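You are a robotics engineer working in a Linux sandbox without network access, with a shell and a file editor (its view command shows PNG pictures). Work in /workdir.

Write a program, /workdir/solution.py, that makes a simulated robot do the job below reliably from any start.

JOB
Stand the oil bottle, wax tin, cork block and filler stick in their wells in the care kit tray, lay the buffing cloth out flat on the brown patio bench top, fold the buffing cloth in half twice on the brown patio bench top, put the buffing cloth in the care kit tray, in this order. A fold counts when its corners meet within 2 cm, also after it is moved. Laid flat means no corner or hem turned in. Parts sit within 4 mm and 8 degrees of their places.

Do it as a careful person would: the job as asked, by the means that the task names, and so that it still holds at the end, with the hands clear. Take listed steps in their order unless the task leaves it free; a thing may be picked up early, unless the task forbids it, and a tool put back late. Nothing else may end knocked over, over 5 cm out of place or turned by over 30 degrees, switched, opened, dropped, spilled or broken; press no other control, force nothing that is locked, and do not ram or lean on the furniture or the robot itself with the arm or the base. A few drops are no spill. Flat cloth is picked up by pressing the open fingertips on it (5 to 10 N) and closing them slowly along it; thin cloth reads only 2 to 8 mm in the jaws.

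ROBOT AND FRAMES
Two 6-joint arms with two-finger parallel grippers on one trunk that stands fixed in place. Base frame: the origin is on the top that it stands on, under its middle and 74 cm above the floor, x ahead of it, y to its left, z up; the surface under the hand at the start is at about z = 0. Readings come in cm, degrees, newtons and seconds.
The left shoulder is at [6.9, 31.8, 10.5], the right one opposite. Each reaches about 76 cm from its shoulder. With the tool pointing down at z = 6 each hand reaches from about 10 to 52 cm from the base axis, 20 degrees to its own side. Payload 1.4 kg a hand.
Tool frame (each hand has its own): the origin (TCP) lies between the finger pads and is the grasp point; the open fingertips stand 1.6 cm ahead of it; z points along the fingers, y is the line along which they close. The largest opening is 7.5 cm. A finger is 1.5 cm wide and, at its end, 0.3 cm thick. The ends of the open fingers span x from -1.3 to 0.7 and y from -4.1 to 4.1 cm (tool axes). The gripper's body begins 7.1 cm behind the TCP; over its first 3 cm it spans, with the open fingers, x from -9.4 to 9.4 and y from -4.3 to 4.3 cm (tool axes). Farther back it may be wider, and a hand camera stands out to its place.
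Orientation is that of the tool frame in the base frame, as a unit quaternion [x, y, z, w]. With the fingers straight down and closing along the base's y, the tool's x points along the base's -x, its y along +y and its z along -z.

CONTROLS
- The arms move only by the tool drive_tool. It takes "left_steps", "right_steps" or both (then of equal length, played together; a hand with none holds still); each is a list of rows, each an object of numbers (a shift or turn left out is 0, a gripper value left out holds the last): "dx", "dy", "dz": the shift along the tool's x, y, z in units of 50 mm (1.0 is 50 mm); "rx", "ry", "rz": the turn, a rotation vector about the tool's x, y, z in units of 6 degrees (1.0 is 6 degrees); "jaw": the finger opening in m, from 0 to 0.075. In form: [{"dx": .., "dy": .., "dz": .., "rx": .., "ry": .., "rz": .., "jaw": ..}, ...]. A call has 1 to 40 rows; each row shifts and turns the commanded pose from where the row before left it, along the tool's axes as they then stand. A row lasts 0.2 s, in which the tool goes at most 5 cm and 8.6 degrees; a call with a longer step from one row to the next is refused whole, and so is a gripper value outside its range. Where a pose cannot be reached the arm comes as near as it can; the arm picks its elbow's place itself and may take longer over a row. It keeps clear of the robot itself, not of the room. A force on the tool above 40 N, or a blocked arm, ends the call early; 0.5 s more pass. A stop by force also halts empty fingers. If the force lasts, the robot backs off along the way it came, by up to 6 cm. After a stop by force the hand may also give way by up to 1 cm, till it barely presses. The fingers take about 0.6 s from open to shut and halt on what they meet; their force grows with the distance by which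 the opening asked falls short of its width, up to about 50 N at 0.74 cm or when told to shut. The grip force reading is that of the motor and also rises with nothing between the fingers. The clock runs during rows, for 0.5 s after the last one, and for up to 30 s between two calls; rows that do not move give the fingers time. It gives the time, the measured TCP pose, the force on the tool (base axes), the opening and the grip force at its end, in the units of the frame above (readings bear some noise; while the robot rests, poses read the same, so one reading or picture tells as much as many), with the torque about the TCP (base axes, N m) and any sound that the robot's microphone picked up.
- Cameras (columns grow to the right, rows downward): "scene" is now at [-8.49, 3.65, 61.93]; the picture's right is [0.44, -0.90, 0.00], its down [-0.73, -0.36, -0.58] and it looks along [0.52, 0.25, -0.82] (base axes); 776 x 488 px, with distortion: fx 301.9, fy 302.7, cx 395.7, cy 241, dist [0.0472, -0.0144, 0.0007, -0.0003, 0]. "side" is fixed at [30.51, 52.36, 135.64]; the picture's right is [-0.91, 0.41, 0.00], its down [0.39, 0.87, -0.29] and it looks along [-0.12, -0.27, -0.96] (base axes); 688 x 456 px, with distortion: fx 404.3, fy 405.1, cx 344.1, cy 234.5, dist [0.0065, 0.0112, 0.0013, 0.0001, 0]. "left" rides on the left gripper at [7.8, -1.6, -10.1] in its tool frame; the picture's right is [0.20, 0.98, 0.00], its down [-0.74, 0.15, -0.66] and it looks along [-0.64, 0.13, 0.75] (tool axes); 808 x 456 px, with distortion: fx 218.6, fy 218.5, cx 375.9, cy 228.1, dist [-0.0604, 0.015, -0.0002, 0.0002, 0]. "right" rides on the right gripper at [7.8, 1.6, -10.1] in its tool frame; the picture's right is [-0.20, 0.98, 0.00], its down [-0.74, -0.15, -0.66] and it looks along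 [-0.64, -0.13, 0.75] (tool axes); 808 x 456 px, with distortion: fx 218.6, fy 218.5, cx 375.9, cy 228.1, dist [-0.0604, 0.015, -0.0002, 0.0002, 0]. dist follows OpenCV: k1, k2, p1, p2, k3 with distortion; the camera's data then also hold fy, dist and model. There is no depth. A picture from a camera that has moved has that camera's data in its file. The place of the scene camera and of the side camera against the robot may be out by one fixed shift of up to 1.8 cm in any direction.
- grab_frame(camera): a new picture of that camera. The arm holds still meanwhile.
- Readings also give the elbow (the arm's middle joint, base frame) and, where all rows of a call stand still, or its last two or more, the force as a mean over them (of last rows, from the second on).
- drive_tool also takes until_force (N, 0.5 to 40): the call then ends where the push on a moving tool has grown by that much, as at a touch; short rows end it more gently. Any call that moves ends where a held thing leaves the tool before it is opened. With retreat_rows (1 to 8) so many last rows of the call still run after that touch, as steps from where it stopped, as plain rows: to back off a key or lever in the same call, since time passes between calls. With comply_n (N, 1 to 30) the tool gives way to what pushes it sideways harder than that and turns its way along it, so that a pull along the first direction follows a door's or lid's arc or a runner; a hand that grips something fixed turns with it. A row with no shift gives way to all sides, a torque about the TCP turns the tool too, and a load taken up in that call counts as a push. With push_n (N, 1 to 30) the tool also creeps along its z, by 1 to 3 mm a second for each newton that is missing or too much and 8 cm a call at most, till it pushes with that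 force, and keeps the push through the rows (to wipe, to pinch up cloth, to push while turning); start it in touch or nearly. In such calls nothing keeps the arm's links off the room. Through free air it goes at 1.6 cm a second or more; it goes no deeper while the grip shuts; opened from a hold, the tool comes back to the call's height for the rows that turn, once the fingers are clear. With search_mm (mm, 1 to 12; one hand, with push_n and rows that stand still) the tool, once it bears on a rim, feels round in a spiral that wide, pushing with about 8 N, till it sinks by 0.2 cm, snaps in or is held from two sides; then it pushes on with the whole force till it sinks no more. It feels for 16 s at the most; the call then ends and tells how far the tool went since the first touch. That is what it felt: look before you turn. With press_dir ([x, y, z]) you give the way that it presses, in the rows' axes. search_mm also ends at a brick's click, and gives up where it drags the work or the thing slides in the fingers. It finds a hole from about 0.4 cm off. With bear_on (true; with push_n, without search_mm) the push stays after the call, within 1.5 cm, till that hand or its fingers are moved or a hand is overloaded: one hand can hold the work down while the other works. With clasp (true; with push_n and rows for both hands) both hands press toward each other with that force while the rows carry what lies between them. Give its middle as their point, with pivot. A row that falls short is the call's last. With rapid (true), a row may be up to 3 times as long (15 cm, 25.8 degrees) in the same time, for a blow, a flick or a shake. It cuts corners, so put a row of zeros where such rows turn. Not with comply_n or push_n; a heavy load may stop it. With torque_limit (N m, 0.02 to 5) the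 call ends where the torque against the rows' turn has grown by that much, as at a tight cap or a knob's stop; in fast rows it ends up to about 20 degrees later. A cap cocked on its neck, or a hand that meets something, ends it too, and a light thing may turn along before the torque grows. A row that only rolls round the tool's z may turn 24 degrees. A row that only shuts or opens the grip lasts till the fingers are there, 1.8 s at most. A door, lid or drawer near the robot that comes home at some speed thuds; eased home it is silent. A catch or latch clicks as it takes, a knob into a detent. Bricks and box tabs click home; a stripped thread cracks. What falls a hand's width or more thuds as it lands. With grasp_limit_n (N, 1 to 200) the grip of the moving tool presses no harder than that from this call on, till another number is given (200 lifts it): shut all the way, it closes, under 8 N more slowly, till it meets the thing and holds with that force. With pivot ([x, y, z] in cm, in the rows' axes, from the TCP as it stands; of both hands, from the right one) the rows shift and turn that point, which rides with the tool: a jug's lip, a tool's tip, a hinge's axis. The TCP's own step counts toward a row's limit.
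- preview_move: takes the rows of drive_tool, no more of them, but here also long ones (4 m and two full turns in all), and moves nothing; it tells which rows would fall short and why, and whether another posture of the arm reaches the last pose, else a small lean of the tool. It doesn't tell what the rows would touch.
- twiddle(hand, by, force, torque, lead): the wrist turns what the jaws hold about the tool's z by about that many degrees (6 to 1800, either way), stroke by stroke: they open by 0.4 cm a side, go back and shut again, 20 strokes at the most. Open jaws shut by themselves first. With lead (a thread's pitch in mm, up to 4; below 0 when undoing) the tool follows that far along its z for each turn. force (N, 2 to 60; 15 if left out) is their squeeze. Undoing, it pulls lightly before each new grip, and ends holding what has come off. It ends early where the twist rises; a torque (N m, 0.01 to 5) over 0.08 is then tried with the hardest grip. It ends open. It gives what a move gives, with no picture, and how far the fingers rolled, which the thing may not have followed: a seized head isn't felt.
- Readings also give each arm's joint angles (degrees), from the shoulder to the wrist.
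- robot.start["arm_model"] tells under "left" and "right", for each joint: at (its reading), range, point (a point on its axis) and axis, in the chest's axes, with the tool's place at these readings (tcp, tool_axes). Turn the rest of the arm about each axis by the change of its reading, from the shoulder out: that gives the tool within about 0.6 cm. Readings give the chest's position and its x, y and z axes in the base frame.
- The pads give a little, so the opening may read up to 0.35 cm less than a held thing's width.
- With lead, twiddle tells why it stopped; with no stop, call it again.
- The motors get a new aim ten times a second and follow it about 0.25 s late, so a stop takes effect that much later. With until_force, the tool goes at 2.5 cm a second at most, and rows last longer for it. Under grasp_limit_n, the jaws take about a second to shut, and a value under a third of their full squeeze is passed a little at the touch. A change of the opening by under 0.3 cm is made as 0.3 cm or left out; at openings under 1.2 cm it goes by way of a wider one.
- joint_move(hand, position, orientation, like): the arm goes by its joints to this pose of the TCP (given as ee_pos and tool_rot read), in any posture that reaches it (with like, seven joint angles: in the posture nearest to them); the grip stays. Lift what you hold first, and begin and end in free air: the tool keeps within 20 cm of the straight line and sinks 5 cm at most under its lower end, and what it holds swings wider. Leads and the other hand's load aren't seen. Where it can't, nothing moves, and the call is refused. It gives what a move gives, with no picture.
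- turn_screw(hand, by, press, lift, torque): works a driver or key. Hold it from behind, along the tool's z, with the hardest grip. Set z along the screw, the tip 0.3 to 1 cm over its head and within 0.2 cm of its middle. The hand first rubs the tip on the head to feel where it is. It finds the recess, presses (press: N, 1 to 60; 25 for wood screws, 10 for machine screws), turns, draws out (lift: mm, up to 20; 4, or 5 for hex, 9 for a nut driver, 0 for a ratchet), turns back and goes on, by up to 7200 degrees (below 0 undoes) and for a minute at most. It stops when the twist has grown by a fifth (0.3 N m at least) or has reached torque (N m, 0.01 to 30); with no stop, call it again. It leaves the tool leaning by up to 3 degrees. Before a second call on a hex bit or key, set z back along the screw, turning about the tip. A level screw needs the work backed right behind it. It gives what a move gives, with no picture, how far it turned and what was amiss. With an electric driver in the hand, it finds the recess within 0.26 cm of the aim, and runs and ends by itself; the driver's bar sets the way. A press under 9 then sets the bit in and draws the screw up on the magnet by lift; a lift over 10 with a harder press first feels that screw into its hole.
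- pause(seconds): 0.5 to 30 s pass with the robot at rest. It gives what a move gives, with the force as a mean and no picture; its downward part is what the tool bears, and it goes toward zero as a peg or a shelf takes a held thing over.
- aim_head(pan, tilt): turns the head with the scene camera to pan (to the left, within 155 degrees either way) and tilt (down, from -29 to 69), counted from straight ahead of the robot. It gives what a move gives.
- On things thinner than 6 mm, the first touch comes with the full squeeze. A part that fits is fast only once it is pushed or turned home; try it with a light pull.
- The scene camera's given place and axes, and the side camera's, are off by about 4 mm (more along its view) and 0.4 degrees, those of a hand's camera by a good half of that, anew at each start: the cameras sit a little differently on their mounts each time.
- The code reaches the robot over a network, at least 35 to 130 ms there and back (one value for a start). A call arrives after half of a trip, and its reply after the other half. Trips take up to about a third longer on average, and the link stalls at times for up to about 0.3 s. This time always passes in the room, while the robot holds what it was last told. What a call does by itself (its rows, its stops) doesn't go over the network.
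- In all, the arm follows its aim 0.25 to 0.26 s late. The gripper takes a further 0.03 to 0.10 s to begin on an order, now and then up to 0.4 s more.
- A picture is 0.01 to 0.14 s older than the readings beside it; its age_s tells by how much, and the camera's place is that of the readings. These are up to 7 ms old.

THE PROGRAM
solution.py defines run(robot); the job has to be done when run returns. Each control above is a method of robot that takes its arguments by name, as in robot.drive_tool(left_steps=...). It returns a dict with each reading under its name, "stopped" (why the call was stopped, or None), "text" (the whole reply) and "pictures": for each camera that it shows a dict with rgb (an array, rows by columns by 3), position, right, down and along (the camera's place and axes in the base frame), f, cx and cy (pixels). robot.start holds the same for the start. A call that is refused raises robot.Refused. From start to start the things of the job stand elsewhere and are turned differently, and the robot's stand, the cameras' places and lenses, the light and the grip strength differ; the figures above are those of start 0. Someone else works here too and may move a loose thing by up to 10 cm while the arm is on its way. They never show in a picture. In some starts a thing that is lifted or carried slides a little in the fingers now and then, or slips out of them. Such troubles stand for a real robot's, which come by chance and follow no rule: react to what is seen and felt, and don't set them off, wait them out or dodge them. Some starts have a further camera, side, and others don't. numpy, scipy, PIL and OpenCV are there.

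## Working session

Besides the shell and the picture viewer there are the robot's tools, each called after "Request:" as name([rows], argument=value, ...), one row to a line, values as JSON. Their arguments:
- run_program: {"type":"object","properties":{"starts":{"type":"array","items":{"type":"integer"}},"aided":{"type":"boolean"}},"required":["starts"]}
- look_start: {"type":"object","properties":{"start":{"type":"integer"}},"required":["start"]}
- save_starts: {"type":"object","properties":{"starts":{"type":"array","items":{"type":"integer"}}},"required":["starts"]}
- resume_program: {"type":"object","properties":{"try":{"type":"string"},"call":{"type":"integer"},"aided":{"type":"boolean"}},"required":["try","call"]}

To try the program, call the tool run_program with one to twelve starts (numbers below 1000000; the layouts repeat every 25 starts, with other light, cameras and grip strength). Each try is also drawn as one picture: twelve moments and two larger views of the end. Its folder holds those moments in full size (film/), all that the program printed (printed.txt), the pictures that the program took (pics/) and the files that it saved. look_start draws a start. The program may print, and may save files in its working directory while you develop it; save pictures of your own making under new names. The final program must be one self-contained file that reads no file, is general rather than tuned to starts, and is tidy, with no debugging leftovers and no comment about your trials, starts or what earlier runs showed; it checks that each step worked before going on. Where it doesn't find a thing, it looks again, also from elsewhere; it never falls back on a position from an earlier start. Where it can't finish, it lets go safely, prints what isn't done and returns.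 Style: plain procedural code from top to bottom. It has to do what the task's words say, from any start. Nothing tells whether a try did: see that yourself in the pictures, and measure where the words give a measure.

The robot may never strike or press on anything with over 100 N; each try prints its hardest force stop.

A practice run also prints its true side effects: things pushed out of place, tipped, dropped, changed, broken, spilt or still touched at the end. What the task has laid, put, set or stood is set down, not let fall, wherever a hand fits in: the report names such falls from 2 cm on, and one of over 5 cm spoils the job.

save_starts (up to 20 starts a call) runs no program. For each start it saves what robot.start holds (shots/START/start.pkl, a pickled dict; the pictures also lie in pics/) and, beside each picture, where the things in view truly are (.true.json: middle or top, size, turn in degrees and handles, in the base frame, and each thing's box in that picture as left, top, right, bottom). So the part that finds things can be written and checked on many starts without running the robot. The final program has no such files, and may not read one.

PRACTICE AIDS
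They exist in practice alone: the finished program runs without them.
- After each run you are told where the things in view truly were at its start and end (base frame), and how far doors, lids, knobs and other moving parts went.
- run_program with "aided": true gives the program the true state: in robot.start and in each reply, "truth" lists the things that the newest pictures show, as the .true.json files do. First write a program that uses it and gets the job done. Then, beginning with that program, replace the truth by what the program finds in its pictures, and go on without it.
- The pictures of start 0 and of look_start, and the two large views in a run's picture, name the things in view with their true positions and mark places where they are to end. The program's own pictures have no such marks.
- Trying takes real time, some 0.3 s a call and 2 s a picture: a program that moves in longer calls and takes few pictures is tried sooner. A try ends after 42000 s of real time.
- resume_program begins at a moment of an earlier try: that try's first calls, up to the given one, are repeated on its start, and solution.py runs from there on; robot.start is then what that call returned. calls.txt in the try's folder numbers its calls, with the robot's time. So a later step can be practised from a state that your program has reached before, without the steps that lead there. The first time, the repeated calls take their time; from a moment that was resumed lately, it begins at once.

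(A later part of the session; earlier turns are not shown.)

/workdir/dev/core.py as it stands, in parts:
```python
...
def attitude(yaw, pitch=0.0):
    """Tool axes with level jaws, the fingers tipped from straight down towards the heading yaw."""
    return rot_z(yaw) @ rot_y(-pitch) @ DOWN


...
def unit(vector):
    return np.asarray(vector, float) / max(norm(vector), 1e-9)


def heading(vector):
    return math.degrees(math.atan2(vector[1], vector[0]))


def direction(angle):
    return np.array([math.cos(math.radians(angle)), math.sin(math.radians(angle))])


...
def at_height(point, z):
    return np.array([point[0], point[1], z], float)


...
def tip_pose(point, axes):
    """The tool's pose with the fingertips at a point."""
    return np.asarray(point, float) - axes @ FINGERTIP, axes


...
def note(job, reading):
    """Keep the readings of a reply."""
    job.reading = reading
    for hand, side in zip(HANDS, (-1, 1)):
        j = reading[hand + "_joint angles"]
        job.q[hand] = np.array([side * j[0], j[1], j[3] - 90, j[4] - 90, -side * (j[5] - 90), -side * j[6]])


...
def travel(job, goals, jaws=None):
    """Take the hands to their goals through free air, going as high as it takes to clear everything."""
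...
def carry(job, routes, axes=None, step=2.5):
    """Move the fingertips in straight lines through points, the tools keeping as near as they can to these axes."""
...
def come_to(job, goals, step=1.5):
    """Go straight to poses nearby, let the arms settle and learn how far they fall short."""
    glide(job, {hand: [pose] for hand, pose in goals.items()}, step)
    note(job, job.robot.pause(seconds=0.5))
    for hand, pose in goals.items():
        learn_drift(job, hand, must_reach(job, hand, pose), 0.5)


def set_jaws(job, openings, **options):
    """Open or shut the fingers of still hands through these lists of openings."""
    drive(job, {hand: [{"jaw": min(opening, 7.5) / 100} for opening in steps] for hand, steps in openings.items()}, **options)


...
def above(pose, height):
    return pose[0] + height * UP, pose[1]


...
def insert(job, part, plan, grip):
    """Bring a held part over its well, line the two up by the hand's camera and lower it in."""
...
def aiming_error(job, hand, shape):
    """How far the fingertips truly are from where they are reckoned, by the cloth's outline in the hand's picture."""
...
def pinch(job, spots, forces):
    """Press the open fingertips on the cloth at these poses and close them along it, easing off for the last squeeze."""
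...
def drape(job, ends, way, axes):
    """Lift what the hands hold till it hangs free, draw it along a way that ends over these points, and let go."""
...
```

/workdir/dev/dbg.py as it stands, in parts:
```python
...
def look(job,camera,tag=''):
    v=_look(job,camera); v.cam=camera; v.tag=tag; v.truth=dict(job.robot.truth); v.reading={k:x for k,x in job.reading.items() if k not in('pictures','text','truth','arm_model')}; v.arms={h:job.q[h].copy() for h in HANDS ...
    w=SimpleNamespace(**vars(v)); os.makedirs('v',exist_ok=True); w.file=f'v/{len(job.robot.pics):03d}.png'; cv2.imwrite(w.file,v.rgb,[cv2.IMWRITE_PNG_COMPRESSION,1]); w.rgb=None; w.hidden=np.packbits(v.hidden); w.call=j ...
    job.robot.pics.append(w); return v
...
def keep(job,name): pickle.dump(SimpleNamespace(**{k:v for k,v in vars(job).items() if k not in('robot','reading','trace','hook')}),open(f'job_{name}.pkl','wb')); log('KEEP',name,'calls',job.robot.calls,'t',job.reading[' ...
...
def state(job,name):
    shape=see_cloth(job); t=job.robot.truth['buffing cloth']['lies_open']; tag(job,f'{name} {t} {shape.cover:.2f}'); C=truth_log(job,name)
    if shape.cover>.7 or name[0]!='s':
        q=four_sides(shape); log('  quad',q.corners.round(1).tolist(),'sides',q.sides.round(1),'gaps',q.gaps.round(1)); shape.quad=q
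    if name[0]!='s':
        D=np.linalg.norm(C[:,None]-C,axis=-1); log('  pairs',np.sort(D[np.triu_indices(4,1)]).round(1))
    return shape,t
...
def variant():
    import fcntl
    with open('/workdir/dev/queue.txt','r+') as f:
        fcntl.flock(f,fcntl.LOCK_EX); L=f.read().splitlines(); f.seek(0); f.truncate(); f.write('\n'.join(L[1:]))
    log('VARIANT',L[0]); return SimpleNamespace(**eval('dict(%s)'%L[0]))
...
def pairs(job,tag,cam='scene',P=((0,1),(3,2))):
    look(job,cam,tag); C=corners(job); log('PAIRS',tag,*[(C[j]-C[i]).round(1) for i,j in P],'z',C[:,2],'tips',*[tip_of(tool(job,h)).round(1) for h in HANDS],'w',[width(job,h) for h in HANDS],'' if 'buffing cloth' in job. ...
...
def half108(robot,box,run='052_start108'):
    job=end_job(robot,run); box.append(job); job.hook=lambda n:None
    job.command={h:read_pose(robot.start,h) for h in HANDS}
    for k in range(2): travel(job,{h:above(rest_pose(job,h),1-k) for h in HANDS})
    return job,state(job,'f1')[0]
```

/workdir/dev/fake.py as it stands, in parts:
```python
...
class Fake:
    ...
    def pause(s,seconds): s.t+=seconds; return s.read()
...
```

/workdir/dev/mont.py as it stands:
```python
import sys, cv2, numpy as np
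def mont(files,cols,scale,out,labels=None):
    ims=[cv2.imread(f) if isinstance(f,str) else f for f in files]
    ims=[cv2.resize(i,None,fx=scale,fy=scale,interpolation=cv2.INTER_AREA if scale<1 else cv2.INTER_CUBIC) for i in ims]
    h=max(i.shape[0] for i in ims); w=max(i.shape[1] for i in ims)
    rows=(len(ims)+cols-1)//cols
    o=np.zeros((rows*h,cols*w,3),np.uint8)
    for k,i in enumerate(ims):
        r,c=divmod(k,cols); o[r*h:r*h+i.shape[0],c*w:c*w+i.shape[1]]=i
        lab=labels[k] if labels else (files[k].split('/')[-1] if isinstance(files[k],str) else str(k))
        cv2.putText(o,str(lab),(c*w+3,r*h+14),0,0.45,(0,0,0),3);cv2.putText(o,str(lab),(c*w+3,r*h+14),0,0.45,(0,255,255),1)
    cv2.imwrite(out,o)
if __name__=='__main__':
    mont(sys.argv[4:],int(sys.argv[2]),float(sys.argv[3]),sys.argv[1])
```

```bash
cd /workdir; cat dev/src/74_flatten.py dev/src/76_fold.py dev/x_fold2.py
```

```text
# --------------------------------------------------------------------------- laying the cloth out


def left_lane(job):
    """The y along which the left hand works beside the tray."""
    return min(place_points(job.tray, box_corners((-16.5, 16.5), (-12.8, 12.8), (0,)))[:, 1].min() - 6, -3.0)


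def hem_place(job, hand, outward, apart):
    """Where a hand ends up that lays the cloth outward, as far as the left arm reaches, or inward."""
    lane = left_lane(job)
    far = ARM_BASE["left"][0] + math.sqrt(56.5 ** 2 - min(45.0, ARM_BASE["left"][1] - lane) ** 2)
    return np.array([far if outward else 21.5, lane - apart * (hand == "right")])


def round_base(hand, radius, angle, z):
    return at_height(ARM_BASE[hand][:2] + radius * direction(angle), z)


def draw_out(job, shape):
    """Lift the cloth by an outlying tip and draw it out along the bench; gives the way that its tail points."""
    options = []
    for tip, hand in itertools.product(shape.outline[sharp_corners(shape.outline, 150)], HANDS):
        yaw = bearing(hand, tip) + wrap(heading(tip - shape.middle) - bearing(hand, tip), 180)
        cost, pose = pinch_near(job, hand, shape, tip, yaw, 1.6, {skew: abs(skew) / 30 for skew in range(-75, 76, 25)})
        options.append((cost - norm(tip - shape.middle) + 4 * (hand == "left"), hand, pose))
    _, hand, pose = min(options, key=lambda option: option[0], default=(0, None, None))
    if not pose:
        raise Trouble("the cloth is out of reach")
    take(job, shape, {hand: pose}, aim=False)
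    head = np.array((20, -22) if hand == "left" else (24, -36))
    way, landing = head - (53, left_lane(job) - 1), landing_pose(job, hand, head, bearing(hand, head))
    start, finish = bearing(hand, pose[0]), lay_start(landing, way, 47)
    carry(job, {hand: [at_height(tip_of(pose), 20), round_base(hand, 29, start, 55)]}, {hand: attitude(start, 20)}, 3.5)
    arc = [easy_pose(job, hand, round_base(hand, 28, angle, 56), pitch=60) for angle in np.linspace(start, bearing(hand, finish), 4)[1:]]
    follow(job, joint_paths(job, {hand: arc}))
    carry(job, {hand: [finish]}, {hand: landing[1]})
    note(job, job.robot.pause(seconds=2))
    draw_down(job, {hand: landing}, way, 47)
    let_go(job, [hand])
    return -unit(way)


def skew_costs(job, hand, outward):
    """The drawback of each turn of the jaws against the hem: askew they hold badly, and one that the arm
    can't keep till the end twists the corner."""
    skews = np.arange(-105 if hand == "left" else -45, 106, 15)
    kept = np.array([skew for skew in skews if pinch_pose(job, hand, hem_place(job, hand, outward, 31), skew, 1.5)] + [360])
    return {skew: 1.2 * abs(math.sin(math.radians(2 * skew))) + abs(skew) / 150 + np.abs(kept - skew).min() / 14 for skew in skews}


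def plan_lay(job, shape, ends, skews):
    """How the left and the right hand take the cloth at two points of its outline and which way they lay it, or None."""
    yaw = wrap(heading(ends[0] - ends[1]) - 90)
    outward = (shape.middle - ends[0]) @ direction(yaw) < 0
    if abs(yaw) > 120:
        return None
    costs, poses = zip(*(pinch_near(job, hand, shape, end, yaw, 1.2, skews[hand, outward]) for hand, end in zip(HANDS, ends)))
    if not all(poses) or any(arm_gap(job, {hand: must_reach(job, hand, raised(job, hand, pose, height))
                                           for hand, pose in zip(HANDS, poses)}) < 2.5 for height in (0, 13)):
        return None
    return SimpleNamespace(cost=sum(costs) + (not outward), spots=dict(zip(HANDS, poses)), yaw=yaw, outward=outward, ends=ends)


def choose_hold(job, shape, trail):
    """The plan to lift the cloth by a corner that has trailed, and as much of a hem beside it as lies open; or None."""
    edge, holds, best = shape.outline, [], (-math.inf, None)
    corners = sharp_corners(edge, 135)
    skews = {key: skew_costs(job, *key) for key in itertools.product(HANDS, (True, False))}
    for first, way in itertools.product(corners, (1, -1)):
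        lag = (edge[corners] @ trail).max() - edge[first] @ trail
        for end, bow, at_corner in stretches(edge, corners, first, way):
            length = norm(end - edge[first])
            merit = min(length, CLOTH_SIDE) - 1.2 * max(0, lag - 2) - 2.5 * max(0, bow - 0.9 - 0.04 * length) + 5 * (at_corner and length > 31)
            holds += [(merit + 4 * (length < 31), (edge[first], end)), (merit, (end, edge[first]))]
    for merit, ends in sorted(holds, key=lambda hold: -hold[0]):
        plan = plan_lay(job, shape, ends, skews) if merit - 6 > max(best[0], -5) else None
        if plan and merit - plan.cost > best[0]:
            best = merit - plan.cost, plan
    job.trace("hold", round(best[0], 1))
    return best[1]


def hands_apart(job):
    return norm(tip_of(tool(job, "left")) - tip_of(tool(job, "right")))


def stretch(job):
    """Draw the right hand away till the taut cloth holds it back; gives the distance between the hands."""
    tip, apart = tip_of(tool(job, "right")), hands_apart(job)
    for extra in np.arange(1.5, 1.25 * CLOTH_SIDE - apart, 1.5):
        carry(job, {"right": [tip - (0, extra, 0)]})
        if apart + extra - hands_apart(job) > 1.3:
            break
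    return hands_apart(job)


def lay_out(job, shape, plan):
    """Lift the cloth with both hands, stretch it and draw it down on the bench; gives the way that its tail points."""
    def landings(apart):
        return {hand: landing_pose(job, hand, hem_place(job, hand, plan.outward, apart), yaw_of(plan.spots[hand]) - plan.yaw) for hand in HANDS}

    take(job, shape, plan.spots)
    way = np.array([(24 if plan.outward else 61) - hem_place(job, "left", plan.outward, 0)[0], 0]) * -1
    height, swing = (33, 11) if plan.outward else (35.5, 0)
    spots, routes = landings(max(hands_apart(job) - 1, 17)), {}
    carry(job, {hand: [at_height(tip_of(tool(job, hand)), 13)] for hand in HANDS})
    for hand in HANDS:
        first, last = tip_of(tool(job, hand)), lay_start(spots[hand], way, height, swing)
        routes[hand] = [at_height((first + last) / 2, 27), last]
    carry(job, routes, {hand: spots[hand][1] for hand in HANDS})
    spots = landings(stretch(job) - 0.3)
    job.trace("apart", round(hands_apart(job), 1), [(round(wrap(yaw_of(plan.spots[h]) - plan.yaw)), round(yaw_of(spots[h]))) for h in HANDS])
    draw_down(job, spots, way, height, swing)
    press(job, spots, dict.fromkeys(HANDS, 3.0), (0.8, 0.3))
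    # The inner fingers stay put while the outer ones spread the corners.
    spread = {hand: spots[hand][1][:2, 1] * np.clip(spots[hand][1][:2, 1] @ (2 * np.sign(way[0]), side), -2.4, 2.4)
              for hand, side in zip(HANDS, (1.2, -2.4))}
    stroke(job, spots, spread, dict.fromkeys(HANDS, np.linspace(1.3, PINCH_OPENING + 0.5, 5)))
    return -unit(way)


def flatten_step(job, shape, trail):
    plan = choose_hold(job, shape, trail) if shape.middle[1] < 25 else None
    if plan:
        job.trace("lay", np.array(plan.ends).round().tolist(), round(plan.yaw), plan.outward)
    trail = lay_out(job, shape, plan) if plan else draw_out(job, shape)
    job.failed_spots = []
    return trail
# --------------------------------------------------------------------------- folding and stowing the cloth


def reach_spot(job, hand, point, yaw):
    pose = pinch_pose(job, hand, point, yaw)
    if not pose:
        raise Trouble("the cloth is out of reach")
    return pose


def drape(job, ends, way, axes):
    """Lift what the hands hold till it hangs free, draw it along a way that ends over these points, and let go."""
    routes = {}
    for hand, end in ends.items():
        first = tip_of(tool(job, hand))
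        routes[hand] = [at_height(first, 6), at_height(first, 19), at_height(end - way, 19)]
    carry(job, routes, axes, 2)
    note(job, job.robot.pause(seconds=1))
    job.hook("hang")
    carry(job, {hand: [at_height(end - share * way, z) for share, z in ((0.92, 16.3), (0.58, 14), (0.29, 10.5), (0, 5.5))]
                for hand, end in ends.items()})
    job.hook("laid")
    let_go(job, list(ends))


def fold_once(job, shape):
    """Lift the flat cloth by the middles of its side hems, so that its halves hang together, and lay it down."""
    far_left, near_left, near_right, far_right = four_sides(shape).corners
    ends = (far_left + near_left) / 2, (far_right + near_right) / 2
    across = unit(ends[0] - ends[1])
    spots = {hand: reach_spot(job, hand, end - side * 1.6 * across, heading(across) - 90 - side * 90)
             for hand, end, side in zip(HANDS, ends, (1, -1))}
    take(job, shape, spots)
    ends = {hand: np.array([28, left_lane(job) - aside]) for hand, aside in zip(HANDS, (0, hands_apart(job) + 0.8))}
    drape(job, ends, np.array([-24.0, 0]), {hand: rot_y(-20) @ attitude(yaw) for hand, yaw in zip(HANDS, (-90, 90))})


def fold_again(job, shape):
    """Raise a ridge through both layers of the halved cloth, lift the cloth by it and lay it down sideways."""
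    far_left, near_left, near_right, far_right = four_sides(shape).corners
    fold, edge = (near_left + near_right) / 2, (far_left + far_right) / 2
    yaw = heading(near_left + far_left - near_right - far_right) - 90
    for point in (fold + 1.7 * direction(yaw), fold + 0.45 * (edge - fold)):
        spot = reach_spot(job, "right", point, yaw)
        travel(job, {"right": above(spot, 4)}, {"right": 6})
        pinch(job, {"right": spot})
        if norm(point - fold) < 3:
            carry(job, {"right": [at_height(point, 4), at_height(point, 1)]}, step=1.5)
            let_go(job, ["right"], 6, 5)
    drape(job, {"right": landing_pose(job, "right", np.array([33, -34]), 0)}, np.array([0, -20.0]), 15.5)


def stow(job, shape):
    """Lift the folded cloth by the middle of its last fold and lay it in the tray's bay."""
    far_left, near_left, near_right, far_right = four_sides(shape).corners
    yaw = heading(far_right - near_right)
    spot = reach_spot(job, "right", (near_right + far_right) / 2 + 1.7 * direction(yaw + 90), yaw + 90)
    travel(job, {"right": above(spot, 4)}, {"right": 5})
    pinch(job, {"right": spot})
    end = place_points(job.tray, at_height(BAY_CENTRE + (0, -7), 0))[:2]
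    drape(job, {"right": landing_pose(job, "right", end, 90)}, np.array([0, -16.0]), 17.5)
import sys; sys.path.insert(0,'/workdir/dev')
from dbg import *
def grab(job,shape,spots,forces,opening=4.4):
    travel(job,{h:above(p,4) for h,p in spots.items()},dict.fromkeys(spots,opening)); note(job,job.robot.pause(seconds=.5))
    spots={h:(p[0]-aiming_error(job,h,shape),p[1]) for h,p in spots.items()}
    come_to(job,{h:above(p,1.6) for h,p in spots.items()}); log('gap',round(arm_gap(job,job.q),1)); pinch(job,spots,forces); job.hook('shut')
def fold2(job,shape,V):
    fl,nl,nr,fr=shape.quad.corners; C,O=(nl+nr)/2,(fl+fr)/2; out=unit(O-C); yaw=heading(out)
    P={'left':C+V.ci*out,'right':O-V.oi*out}
    grab(job,shape,{h:tip_pose(at_height(P[h],0),attitude(yaw,t)) for h,t in zip(HANDS,(38,-10))},dict(zip(HANDS,V.force)))
    carry(job,{h:[at_height(P[h],7)] for h in HANDS},{h:attitude(yaw,t) for h,t in zip(HANDS,(44,-5))},2); job.hook('tent'); look(job,'left','t')
    log('  tent',[round(norm(c-tip_of(tool(job,'right'))),1) for c in corners(job)])
    way=V.way*direction(yaw+90)
    ends={h:P[h]+way*.45+s*.4*out for h,s in zip(HANDS,(-1,1))}; axes={h:attitude(yaw,t) for h,t in zip(HANDS,(55,0))}
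    routes={h:[at_height(P[h],12),at_height(P[h],19),at_height(e-way,19)] for h,e in ends.items()}
    carry(job,routes,axes,2); note(job,job.robot.pause(seconds=1)); job.hook('hang')
    carry(job,{h:[at_height(e-s*way,z) for s,z in ((0.92,16.3),(0.58,14),(0.29,10.5),(0,V.z))] for h,e in ends.items()},{h:attitude(yaw,t) for h,t in zip(HANDS,(48,-8))}); job.hook('laid')
    let_go(job,HANDS)
@guarded
def run(robot,box):
    V=variant(); job,shape=half108(robot,box,'053_start108'); job.ease=V.ease
    job.hook=lambda n:(pairs(job,n,P=((0,1),(0,2),(0,3))),look(job,'right','r'),log('   gap',round(arm_gap(job,job.q),1)))
    fold2(job,shape,V); shape,t=state(job,'f2'); job.hook('f2'); keep(job,'quarter')
```

```bash
cd /workdir; cat dev/dbg.py; cat dev/src/50_looking.py
```

```text
"""dev helpers: truth, logging"""
import os,pickle,time,core
from core import *
np.set_printoptions(precision=2,suppress=True,linewidth=200)
def start_no(): return int(os.getcwd().split('start')[-1])
LOGF=None
def log(*a):
    global LOGF
    if LOGF is None: LOGF=open('log.txt','w')
    print(*a,file=LOGF,flush=True)
class Spy:
    """wraps robot: remembers truth, keeps pictures"""
    def __init__(s,robot): s.r=robot; s.start=robot.start; s.Refused=robot.Refused; s.truth={t['name']:t for t in robot.start.get('truth') or []}; s.n=0; s.pics=[]; s.calls=0; s.t0=time.time(); s.cmd={h:read_pose(robot.start,h) for h in HANDS}; s.moves=[]
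    def __getattr__(s,name):
        f=getattr(s.r,name)
        def g(**kw):
            r=f(**kw); s.calls+=1
            if name=='drive_tool':
                for h in HANDS:
                    if h+'_steps' not in kw: continue
                    Q=[]
                    for w in kw[h+'_steps']:
                        s.cmd[h]=compose(s.cmd[h],(5*np.array([w.get(k,0) for k in('dx','dy','dz')]),rot(6*np.array([w.get(k,0) for k in('rx','ry','rz')])))); Q.append(inverse(h,s.cmd[h]))
                    if r['stopped']: s.cmd[h]=read_pose(r,h)
                    s.moves.append((h,Q,inverse(h,read_pose(r,h)),r['stopped'],s.calls))
            if name=='grab_frame':
                s.n+=1; s.truth.update({t['name']:t for t in r.get('truth') or []}); s.seen=[t['name'] for t in r.get('truth') or []]
            elif r.get('stopped'): log('STOPPED',name,r['stopped'][:70])
            elif name=='drive_tool' and 'out of reach' in r['text']: log('SHORT',[l for l in r['text'].splitlines() if 'out of reach' in l],[np.round(r[h+'_ee_pos']).tolist() for h in HANDS],[np.round(r[h+'_joint angles']).tolist() for h in HANDS])
            return r
        return g
_look=core.look
def look(job,camera,tag=''):
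    v=_look(job,camera); v.cam=camera; v.tag=tag; v.truth=dict(job.robot.truth); v.reading={k:x for k,x in job.reading.items() if k not in('pictures','text','truth','arm_model')}; v.arms={h:job.q[h].copy() for h in HANDS}
    w=SimpleNamespace(**vars(v)); os.makedirs('v',exist_ok=True); w.file=f'v/{len(job.robot.pics):03d}.png'; cv2.imwrite(w.file,v.rgb,[cv2.IMWRITE_PNG_COMPRESSION,1]); w.rgb=None; w.hidden=np.packbits(v.hidden); w.call=job.robot.calls
    job.robot.pics.append(w); return v
core.look=look
def dump(job):
    job.trace=job.hook=None
    pickle.dump((SimpleNamespace(**{k:v for k,v in vars(job).items() if k!='robot'}),job.robot.pics),open('views.pkl','wb'))
def load(run,keep=None):
    job,V=pickle.load(open(f'/workdir/runs/{run}/views.pkl','rb')); V=[v for v in V if not keep or keep(v)]; job.trace=print
    for v in V:
        v.rgb=cv2.imread(f'/workdir/runs/{run}/{v.file}') if hasattr(v,'file') else cv2.imdecode(v.png,1); v.hidden=np.unpackbits(v.hidden)[:v.rgb[:,:,0].size].reshape(v.rgb.shape[:2])>0
    return job,V
def keep(job,name): pickle.dump(SimpleNamespace(**{k:v for k,v in vars(job).items() if k not in('robot','reading','trace','hook')}),open(f'job_{name}.pkl','wb')); log('KEEP',name,'calls',job.robot.calls,'t',job.reading['time'])
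def restore(robot,run,name):
    job=pickle.load(open(f'/workdir/runs/{run}/job_{name}.pkl','rb')); job.robot=robot; job.trace=log; job.failed_spots=[]; job.hook=lambda name:cloth(job,'h '+name); note(job,robot.start); job.load=getattr(job,'load',dict.fromkeys(HANDS,np.zeros((0,3)))); return job
def miss(job,hand,pose):
    p,R=tool(job,hand); return p-pose[0],rotvec(R@pose[1].T)
def cloth(job,tag,cam='scene'):
    look(job,cam,tag); return truth_log(job,tag)
def truth_log(job,tag):
    t=job.robot.truth['buffing cloth']; C=np.array(t['own_corners'])
    log('CLOTH',tag,'' if 'buffing cloth' in job.robot.seen else 'STALE',C.tolist(),t['lies_open'],'t',job.reading['time'],'calls',job.robot.calls)
    return C
def tag(job,name): job.robot.pics[-1].tag=name
def spread(C): return round(max(norm(a[:2]-b[:2]) for a in C for b in C),1)
def wrap_fn(name,after=None,before=None):
    f=getattr(core,name)
    def g(*a,**k):
        if before: before(*a,**k)
        r=f(*a,**k)
        if after: after(r,*a,**k)
        return r
    setattr(core,name,g); globals()[name]=g
def _take(job,shape,spots,**k):
    [v for v in job.robot.pics if v.cam=='scene'][-1].spots=spots
wrap_fn('take',before=_take)
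def _pinched(r,job,spots,*a,**k):
    for h,p in spots.items(): log('  pinch',h,tip_of(p)[:2].round(1),'yaw',round(heading(p[1][:,1])-90),'tilt',round(math.degrees(math.acos(-p[1][2,2]))),'off',(tip_of(tool(job,h))-tip_of(p)).round(1),'w',width(job,h))
wrap_fn('pinch',_pinched)
def _pressed(r,job,spots,force,*a,**k):
    log('  press',force,*[((tip_of(tool(job,h))-tip_of(p)).round(1),job.reading[h+'_force']) for h,p in spots.items()])
wrap_fn('press',_pressed)
def true_parts(job,seated=True):
    for part in PARTS:
        job.places[part.name]=compose(job.tray,(at_height(part.seat,.6),np.eye(3)))

def parts_from_truth(job):
    for part in PARTS:
        for n,t in job.robot.truth.items():
            if n.endswith(part.name): job.places[part.name]=(at_height(t['centre'],t['foot_top_z'][0]),rot_z(t['yaw']+90))
def state(job,name):
    shape=see_cloth(job); t=job.robot.truth['buffing cloth']['lies_open']; tag(job,f'{name} {t} {shape.cover:.2f}'); C=truth_log(job,name)
    if shape.cover>.7 or name[0]!='s':
        q=four_sides(shape); log('  quad',q.corners.round(1).tolist(),'sides',q.sides.round(1),'gaps',q.gaps.round(1)); shape.quad=q
    if name[0]!='s':
        D=np.linalg.norm(C[:,None]-C,axis=-1); log('  pairs',np.sort(D[np.triu_indices(4,1)]).round(1))
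    return shape,t
def guarded(f):
    def run(robot):
        import traceback
        box=[]
        try: f(Spy(robot),box)
        except Exception as e: log('FAILED',traceback.format_exc()[-900:])
        finally:
            if box: dump(box[0])
    return run
def end_job(robot,run):
    job=pickle.load(open(f'/workdir/runs/{run}/views.pkl','rb'))[0]; job.robot=robot; job.trace=log; note(job,robot.start); return job
def corners(job): return np.array(job.robot.truth['buffing cloth']['own_corners'])
def closeup(job,hand,point,tag,yaw=None,z=7):
    yaw=bearing(hand,point) if yaw is None else yaw
    p=at_height(np.array(point[:2])-3*direction(yaw),z)
    travel(job,{hand:nearest_pose(job,hand,p,attitude(yaw,10),job.q[hand])},{hand:7.5}); note(job,job.robot.pause(seconds=.5)); look(job,hand,tag); return truth_log(job,tag)
def dist(job,tag,cam='scene'):
    C=cloth(job,tag,cam); log('  d01 d12 d23 d30 d02 d13',[float(round(norm(C[i]-C[j]),1)) for i,j in ((0,1),(1,2),(2,3),(3,0),(0,2),(1,3))]); return C
def take_at(job,pts,yaws=None):
    spots={h:pinch_pose(job,h,np.array(p[:2]),(yaws or {}).get(h,0)) for h,p in pts.items()}
    travel(job,{h:above(p,4) for h,p in spots.items()},dict.fromkeys(spots,4)); pinch(job,spots); return spots
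def rapid(job,hands,offsets):
    rows={}
    for h in hands:
        base=job.command[h]; poses=[base]+[(base[0]+np.array(o[:3],float),rot(np.array(o[3:6] if len(o)>3 else (0,0,0),float))@base[1]) for o in offsets]
        rows[h]=[row_between(a,b) for a,b in zip(poses,poses[1:])]; job.command[h]=poses[-1]
    drive(job,rows,rapid=True)
def jshake(job,hands,dqs):
    rows={}
    for h in hands:
        q=inverse(h,job.command[h]); poses=[job.command[h]]+[forward(h,q+np.array(d,float)) for d in dqs]
        rows[h]=[row_between(a,b) for a,b in zip(poses,poses[1:])]; job.command[h]=poses[-1]
    t=job.reading['time']; drive(job,rows,rapid=True); log('  shake took',round(job.reading['time']-t,1),len(dqs),[l for l in job.reading['text'].split('\n') if 'reach' in l or 'stop' in l])
def variant():
    import fcntl
    with open('/workdir/dev/queue.txt','r+') as f:
        fcntl.flock(f,fcntl.LOCK_EX); L=f.read().splitlines(); f.seek(0); f.truncate(); f.write('\n'.join(L[1:]))
    log('VARIANT',L[0]); return SimpleNamespace(**eval('dict(%s)'%L[0]))
def flat108(robot,box):
    job=restore(robot,'042_start108','parts'); box.append(job)
    travel(job,{h:above(rest_pose(job,h),1) for h in HANDS})
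    return job,state(job,'s5')[0]
def pairs(job,tag,cam='scene',P=((0,1),(3,2))):
    look(job,cam,tag); C=corners(job); log('PAIRS',tag,*[(C[j]-C[i]).round(1) for i,j in P],'z',C[:,2],'tips',*[tip_of(tool(job,h)).round(1) for h in HANDS],'w',[width(job,h) for h in HANDS],'' if 'buffing cloth' in job.robot.seen else 'STALE'); return C
def move_tips(job,routes,axes,step=2.5): carry(job,routes,axes,step)
def half108(robot,box,run='052_start108'):
    job=end_job(robot,run); box.append(job); job.hook=lambda n:None
    job.command={h:read_pose(robot.start,h) for h in HANDS}
    for k in range(2): travel(job,{h:above(rest_pose(job,h),1-k) for h in HANDS})
    return job,state(job,'f1')[0]
# --------------------------------------------------------------------------- looking and calibrating


def look(job, camera):
    """A new picture, with its camera's pose corrected by the calibration."""
    view = make_view(job.robot.grab_frame(camera=camera)["pictures"][camera])
    if camera in HANDS:
        q = inverse(camera, compose(view.given, invert(job.mount[camera])))
        view.q = job.q[camera] = job.q[camera] if q is None else q
        view.pose = camera_pose(job, camera, view.q)
        hide_hand(view, job.mount[camera], width(job, camera))
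    else:
        view.pose = view.given[0] + job.scene_error[:3], view.given[1] @ rot(job.scene_error[3:])
    return view


def look_towards(job, point):
    """A picture of the scene camera with the head turned to a point."""
    offset = at_height(point, 0) - job.head
    aim = np.array([heading(offset), min(65.0, math.degrees(math.atan2(-offset[2], norm(offset[:2]))))])
    if norm(aim - job.reading["head pan, tilt"]) > 4:
        note(job, job.robot.aim_head(pan=float(aim[0]), tilt=float(aim[1])))
    return look(job, "scene")


def calibrate_scene(job, view):
    """Correct the scene camera's pose by a view of it that has been fitted to the tray."""
    job.scene_error = np.r_[view.pose[0] - view.given[0], rotvec(view.given[1].T @ view.pose[1])]


def calibrate_arm(job, hand, match=None):
    """Fit the arm's errors to all its camera's sightings of the tray, this match being the newest."""
    if match:
        keep = slice(None, None, 1 + len(match.points) // 70)
        lens = SimpleNamespace(focal=match.view.focal, centre=match.view.centre, dist=match.view.dist)
        job.sightings[hand].append((lens, match.view.q, place_points(job.tray, match.points[keep]),
                                    match.pixels[keep], match.across[keep]))
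    home = np.array([0.0, 26.0, -16.0, -10.0, 0.0, 0.0])

    def misfit(errors):
        drift = true_pose(job, hand, home, errors)[0] - forward(hand, home)[0]
        return np.concatenate([errors / ERROR_SPREAD, drift / job.drift_spread] + [
            ((project(lens, points, camera_pose(job, hand, q, errors)) - pixels) * across).sum(1) / 1.2
            for lens, q, points, pixels, across in job.sightings[hand]])

    job.errors[hand] = least_squares(misfit, job.errors[hand], loss="soft_l1", f_scale=2, max_nfev=12).x
    return true_pose(job, hand, home)[0] - forward(hand, home)[0]


def sight_tray(job, hand):
    """Take a picture with a hand's camera and, if it shows the tray well, learn from it."""
    view = look(job, hand)
    expected = view.pose
    if not job.sightings[hand]:
        aim_at_rack(view, job.tray, 45, range(-9, 10, 3))
    match = fit_to_tray(view, job.tray)
    if match and len(match.points) > 150:
        calibrate_arm(job, hand, match)
    else:
        view.pose, match = expected, None
    return view, match


def calibrate(job):
    """Find the tray, and learn from views of it how far the arms' and cameras' readings are out."""
    for point in ((38, 8), (35, -25), (30, 40), (38, 8)):
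        view = look_towards(job, point)
        job.tray = spot_tray(view)
        if job.tray:
            break
    else:
        raise Trouble("the tray isn't in sight")
    for hand in HANDS:
        for offset, pitch, side, roll in CALIBRATION_VIEWS[hand]:
            point = job.tray[0] + offset
            pose = point, rot_z(bearing(hand, point)) @ rot_y(-pitch) @ rot_x(side) @ rot_z(roll) @ DOWN
            if reachable(job, hand, pose):
                travel(job, {hand: pose})
                note(job, job.robot.pause(seconds=0.5))
                sight_tray(job, hand)
        park(job, [hand])
        if len(job.sightings[hand]) < 3:
            raise Trouble(f"the {hand} hand's camera doesn't find the tray")
        if hand == "left":
            shift = at_height(calibrate_arm(job, hand), 0)
            job.tray, job.drift_spread = (job.tray[0] - shift, job.tray[1]), 0.25
            job.sightings[hand] = [(lens, q, points - shift, *rest) for lens, q, points, *rest in job.sightings[hand]]
            job.errors[hand][6:9] -= shift
            view.pose = view.pose[0] - shift, view.pose[1]
            fit_to_tray(view, job.tray, (0.4, 0.5), (4, 3, 2))
            calibrate_scene(job, view)


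def begin(robot):
    """The job's state, as the start gives it."""
    start = robot.start
    job = SimpleNamespace(
        robot=robot, q={}, command={hand: read_pose(start, hand) for hand in HANDS}, tray=None, places={}, failed_spots=[],
        head=np.array(start["pictures"]["scene"]["position"], float), scene_error=np.zeros(6), drift_spread=3.0,
        errors={hand: np.zeros(15) for hand in HANDS}, sightings={hand: [] for hand in HANDS},
        load=dict.fromkeys(HANDS, np.zeros((0, 3))),
        mount={hand: compose(invert(read_pose(start, hand)), given_pose(start["pictures"][hand])) for hand in HANDS})
    note(job, start)
    return job


def rise_clear(job):
    """Take both hands straight up, then to their rests."""
    routes = {}
    for hand in HANDS:
        position, axes = tool(job, hand)
        routes[hand] = [within_reach(job, hand, (position + rise * UP, axes)) for rise in (2, 5, 8, 12)]
    glide(job, routes)
    follow(job, joint_paths(job, {hand: [rest_pose(job, hand)] for hand in HANDS}))
```

```bash
cd /workdir; cat dev/show.py dev/raw.py; cat runs/052_start108/log.txt | tail -30; cat > solution.py <<'E'
import sys; sys.path.insert(0,'/workdir/dev')
from dbg import *
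def grab(job,shape,spots,forces,opening=4.4,aim=True):
    travel(job,{h:above(p,4) for h,p in spots.items()},dict.fromkeys(spots,opening)); note(job,job.robot.pause(seconds=.5))
    err={h:aiming_error(job,h,shape) for h in spots}
    spots={h:(p[0]-err[h],p[1]) for h,p in spots.items()}
    come_to(job,{h:above(p,1.6) for h,p in spots.items()}); pinch(job,spots,forces); job.hook('shut'); return err
def fold2(job,shape,V):
    fl,nl,nr,fr=shape.quad.corners; C,O=(nl+nr)/2,(fl+fr)/2; out=unit(O-C); yaw=heading(out); h='right'
    M=(C+O)/2; R=attitude(yaw,0)
    if V.mode=='roll':
        P=C+1.7*out
        e=grab(job,shape,{h:tip_pose(at_height(P,0),R)},{h:7.})[h]
        carry(job,{h:[at_height(P,V.H)-e]},step=2); job.hook('tent')
        carry(job,{h:[at_height(P,V.low)-e]},step=2)
        set_jaws(job,{h:[V.op]})
        carry(job,{h:[at_height(P,V.H+1)-e,at_height(M,V.H+1)-e]},step=2); job.hook('ridge')
        spot=tip_pose(at_height(M,0)-e,R)
        come_to(job,{h:above(spot,1.6)}); pinch(job,{h:spot},{h:V.force}); job.hook('shut2')
    else:
        e=grab(job,shape,{h:tip_pose(at_height(M,0),R)},{h:V.force},V.op)[h]
    carry(job,{h:[at_height(M,7)-e]},step=2); job.hook('tent2')
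    way=V.way*direction(yaw+90)
    drape(job,{h:M+way*.3},way,{h:R})
@guarded
def run(robot,box):
    V=variant(); job,shape=half108(robot,box); job.ease=V.ease
    job.hook=lambda n:(pairs(job,n,P=((0,1),(0,2),(0,3))),look(job,'right','r'))
    fold2(job,shape,V); shape,t=state(job,'f2'); job.hook('f2'); keep(job,'quarter')
E
cat > dev/queue.txt <<'E'
mode='roll',H=7,low=3,op=7,force=7.,ease=4,way=22
mode='centre',op=4.4,force=28.,ease=10,way=22
E
```

```text
"""show.py run[,run] [tagfilter] : top views of the logged scene/side pictures"""
import sys; sys.path.insert(0,'/workdir/dev')
from dbg import *
from mont import mont
import glob
def top(v,xs=(5,65),ys=(-58,12),cell=.22,z=0.2):
    G=grid_points(xs,ys,cell,z)[::-1,::-1]; im=sample(v.rgb.astype(np.float32),project(v,G)).astype(np.uint8)[:,:,::-1].copy()
    t=v.truth.get('buffing cloth')
    if t:
        for k,p in enumerate(t['own_corners']):
            p=on_plane(v,project(v,np.array(p,float)),z); c=(int((G[0,0,1]-p[1])/cell),int((G[0,0,0]-p[0])/cell)); cv2.circle(im,c,2,(0,0,255),-1); cv2.putText(im,str(k),(c[0]+3,c[1]),0,.4,(255,0,0),1)
    for h,p in getattr(v,'spots',{}).items():
        a,b=[tip_of(p)+s*2*p[1][:,1] for s in (1,-1)]; cv2.line(im,*[(int((G[0,0,1]-q[1])/cell),int((G[0,0,0]-q[0])/cell)) for q in (a,b)],(0,160,0) if h=='left' else (255,0,255),2)
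    return im
if __name__=='__main__':
    ims=[];lab=[]; tags=sys.argv[2].split(',') if len(sys.argv)>2 else None
    for d in sorted(sum([glob.glob(f'/workdir/runs/{r}*') for r in sys.argv[1].split(',')],[])):
        run=d.split('/')[-1]; job,V=load(run,lambda v:v.tag)
        for v in V:
            if v.tag and (not tags or any(v.tag.startswith(t) for t in tags)):
                if v.cam=='side': v.pose=v.given[0]+job.scene_error[:3],v.given[1]
                ims.append(top(v) if v.cam not in HANDS else cv2.resize(v.rgb[20:340,170:580,::-1],(319,273))); lab.append(run[9:]+' '+v.tag)
    mont(ims,int(sys.argv[3]) if len(sys.argv)>3 else min(5,len(ims)),float(sys.argv[4]) if len(sys.argv)>4 else 1,'/workdir/dev/m1.png',lab)
"""raw.py run tags cols scale [crop x0,y0,x1,y1]: the logged pictures as they are, true corners marked"""
from show import *
ims=[];lab=[]; tags=sys.argv[2].split(','); crop=eval(sys.argv[5]) if len(sys.argv)>5 else None
for d in sorted(sum([glob.glob(f'/workdir/runs/{r}*') for r in sys.argv[1].split(',')],[])):
    run=d.split('/')[-1]; job,V=load(run,lambda v:v.tag)
    for v in V:
        if v.tag and any(v.tag.startswith(t) for t in tags):
            im=v.rgb[:,:,::-1].copy(); t=v.truth.get('buffing cloth')
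            for k,p in enumerate(t['own_corners']):
                c=tuple(int(x) for x in project(v,np.array(p,float))); cv2.circle(im,c,1,(0,0,255),-1); cv2.putText(im,str(k),(c[0]+5,c[1]),0,.35,(255,0,0),1)
            if crop: im=im[crop[1]:crop[3],crop[0]:crop[2]]
            else: im=cv2.resize(im,(776,460))
            ims.append(im); lab.append(run[9:]+' '+v.tag)
mont(ims,int(sys.argv[3]),float(sys.argv[4]),'/workdir/dev/m1.png',lab)
CLOTH s5  [[16.2, -38.6, 0.1], [50.4, -39.3, 0.1], [51.1, -4.5, 0.2], [17.7, -4.0, 1.0]] 0.94 t 506.1 calls 2
  quad [[51.0, -4.599999904632568], [17.399999618530273, -3.5], [16.700000762939453, -38.599998474121094], [51.0, -38.599998474121094]] sides [33.6 35.1 34.3 34. ] gaps [0.  1.3 0.6 1.3]
aim left [ 0.    0.28 -0.11] [-0.02  0.09  0.1 ] 60 0.4
aim right [ 1.06 -0.08  0.34] [ 0.14  0.03 -0.12] 62 0.5
  press 7 (array([-0.1,  0.1, -0.2]), [2.5, -4.7, 11.1]) (array([-0.4,  0.1, -0.2]), [1.4, 1.0, 8.5])
  pinch left [35.  -5.9] yaw -92 tilt 4 off [-0.1  0.1 -0.2] w 0.23
  pinch right [ 32.8 -36.9] yaw 88 tilt 0 off [-0.4  0.1 -0.2] w 0.2
PAIRS tent [25.2 -1.5  0. ] [26.6 -0.9 -0.4] z [0.1 0.1 0.6 1. ] tips [34.9 -6.   6.6] [ 32.6 -36.8   7. ] w [0.23, 0.2] 
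  tent [14.5, 14.7, 14.5, 14.8]
PAIRS hang [0.5 0.3 0.3] [4.1 1.4 0.1] z [3.2 3.5 4.5 4.4] tips [50.2 -7.3 19.5] [ 49.9 -38.8  19. ] w [0.23, 0.2] 
PAIRS laid [1.2 0.2 0. ] [1.  0.  0.9] z [0.2 0.2 1.  0.1] tips [27.8 -7.4  5.1] [ 27.7 -38.6   5.5] w [0.23, 0.2] 
CLOTH f1  [[40.4, -40.6, 0.1], [41.3, -40.3, 0.2], [41.8, -5.6, 1.0], [40.9, -5.6, 0.1]] 0.5 t 544.9 calls 23
  quad [[42.5, -5.400000095367432], [25.0, -5.400000095367432], [25.0, -40.70000076293945], [42.099998474121094, -40.099998474121094]] sides [17.5 35.3 17.1 34.7] gaps [0.2 0.3 1.7 1. ]
  pairs [ 1.   1.3 34.7 34.7 35.  35. ]
PAIRS f1 [0.9 0.3 0.1] [0.9 0.  0.9] z [0.1 0.2 1.  0.1] tips [23.5 55.2 22.6] [ 16.6 -58.9  22. ] w [4.03, 4.0] 
aim right [ 0.96  0.3  -0.27] [ 0.37 -0.1  -0.82] 54 0.4
  press 16 (array([-0. , -0.2, -0.2]), [1.0, -0.6, 16.4])
  pinch right [ 34.4 -23.2] yaw 1 tilt 0 off [-0.1 -0.1 -0.2] w 0.43
PAIRS hang [15.8 20.   3.8] [15.9 21.3  4.3] [14.1 25.1 -0.1] z [0.2 4.  4.5 0.1] tips [23.4 55.1 22.5] [ 35.3 -13.1  18.8] w [4.03, 0.2] 
PAIRS laid [19.  11.2  0.1] [19.2 11.6  0.4] [12.5 25.4  0. ] z [0.1 0.2 0.5 0.1] tips [23.4 55.  22.4] [ 35.3 -33.    5.5] w [4.03, 0.2] 
CLOTH f2  [[26.2, -32.3, 0.1], [45.3, -20.9, 0.1], [45.6, -20.4, 0.3], [38.6, -6.9, 0.1]] 0.31 t 578.3 calls 42
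  quad [[46.70000076293945, -16.700000762939453], [34.70000076293945, -4.699999809265137], [22.600000381469727, -28.0], [41.599998474121094, -37.5]] sides [16.9 26.3 21.2 21.4] gaps [3.8 3.4 2.6 0.5]
  pairs [ 0.6 15.2 15.5 22.2 22.8 28.3]
PAIRS f2 [19.1 11.4  0. ] [19.4 11.9  0.2] [12.4 25.4  0. ] z [0.1 0.1 0.3 0.1] tips [23.4 55.  22.5] [ 16.4 -58.9  22.8] w [4.03, 4.0] 
aim right [0.82 0.61 0.28] [ 0.37 -0.17 -0.9 ] 35 0.6
  press 10 (array([ 0. , -0.1, -0.1]), [-0.2, 0.4, 11.5])
  pinch right [ 31.5 -32.9] yaw -23 tilt 0 off [ 0.1  0.3 -0.1] w 0.52
PAIRS hang [6.9 9.4 1.5] [15.1 17.7  4.6] [11.   5.3  0. ] z [0.7 2.2 5.3 0.7] tips [23.3 54.9 22.4] [23.9 21.9 18.6] w [4.03, 0.26] 
PAIRS laid [6.1 9.2 0.5] [17.1  8.   0. ] [11.   5.3 -0.1] z [0.8 1.3 0.8 0.7] tips [23.3 54.9 22.4] [23.8  5.   5.1] w [4.03, 0.26] 
PAIRS f3 [6.1 9.3 0.4] [16.9  7.8  0.2] [11.   5.3 -0.1] z [0.8 1.2 1.  0.7] tips [23.3 54.8 22.4] [ 16.4 -58.8  22.7] w [4.03, 4.06] 
```

Request:
resume_program(try="052_start108", call=272, aided=true)

```text
start 108: the program ran to its end; ended at 608 s after 46 calls; force stops 0; side effects: none; picture: runs/060_start108/film.png
truly, at the start (base frame, cm): worktop oil bottle middle [42.6, 29.3, 5.2], turned 31.0 degrees; wax tin middle [42.1, -13.8, 1.9], turned 126.0 degrees; cork block middle [50.9, 5.6, 1.9], turned 99.0 degrees; filler stick middle [49.2, 17.9, 3.4], turned 178.0 degrees; buffing cloth middle [1.6, 58.6, 2.2], its own corners [[14.3, 62.4, 0.4], [2.4, 64.9, 0.1], [-9.1, 63.7, 0.1], [-3.6, 49.6, 0.1]], 21% lying open; brown patio bench top top [22.0, -20.0, 0.0], turned -90.0 degrees; care kit tray top [23.6, 12.0, 0.6], turned -90.0 degrees; care kit tray middle [27.5, 12.0, 1.8], turned 90.0 degrees
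truly, at the end (base frame, cm): worktop oil bottle middle [39.5, 3.4, 5.8], turned -77.0 degrees; wax tin middle [39.6, 9.8, 2.5], turned 128.0 degrees; cork block middle [39.6, 17.0, 2.5], turned -90.0 degrees; filler stick middle [39.7, 21.9, 4.0], turned -169.0 degrees; buffing cloth middle [31.9, -18.9, 1.5], its own corners [[40.2, -25.2, 0.3], [39.9, -24.0, 0.6], [42.7, -21.7, 0.1], [40.9, -23.2, 1.0]], 22% lying open; brown patio bench top top [22.0, -20.0, 0.0], turned -90.0 degrees; care kit tray top [23.5, 12.0, 0.6], turned -90.0 degrees; care kit carton middle [-0.5, -66.0, 5.5], turned 96.0 degrees
```

Request:
resume_program(try="052_start108", call=272, aided=true)

```text
start 108: the program ran to its end; ended at 589 s after 32 calls; force stops 0; side effects: none; picture: runs/061_start108/film.png
truly, at the start (base frame, cm): worktop oil bottle middle [42.6, 29.3, 5.2], turned 31.0 degrees; wax tin middle [42.1, -13.8, 1.9], turned 126.0 degrees; cork block middle [50.9, 5.6, 1.9], turned 99.0 degrees; filler stick middle [49.2, 17.9, 3.4], turned 178.0 degrees; buffing cloth middle [1.6, 58.6, 2.2], its own corners [[14.3, 62.4, 0.4], [2.4, 64.9, 0.1], [-9.1, 63.7, 0.1], [-3.6, 49.6, 0.1]], 21% lying open; brown patio bench top top [22.0, -20.0, 0.0], turned -90.0 degrees; care kit tray top [23.6, 12.0, 0.6], turned -90.0 degrees; care kit tray middle [27.5, 12.0, 1.8], turned 90.0 degrees
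truly, at the end (base frame, cm): worktop oil bottle middle [39.5, 3.4, 5.8], turned -77.0 degrees; wax tin middle [39.6, 9.8, 2.5], turned 128.0 degrees; cork block middle [39.6, 17.0, 2.5], turned -90.0 degrees; filler stick middle [39.7, 21.9, 4.0], turned -169.0 degrees; buffing cloth middle [34.5, -22.0, 0.7], its own corners [[43.7, -29.8, 0.6], [43.2, -29.4, 0.8], [45.9, -26.0, 0.1], [43.3, -29.2, 0.4]], 28% lying open; brown patio bench top top [22.0, -20.0, 0.0], turned -90.0 degrees; care kit tray top [23.5, 12.0, 0.6], turned -90.0 degrees; care kit carton middle [-0.5, -66.0, 5.5], turned 96.0 degrees
```

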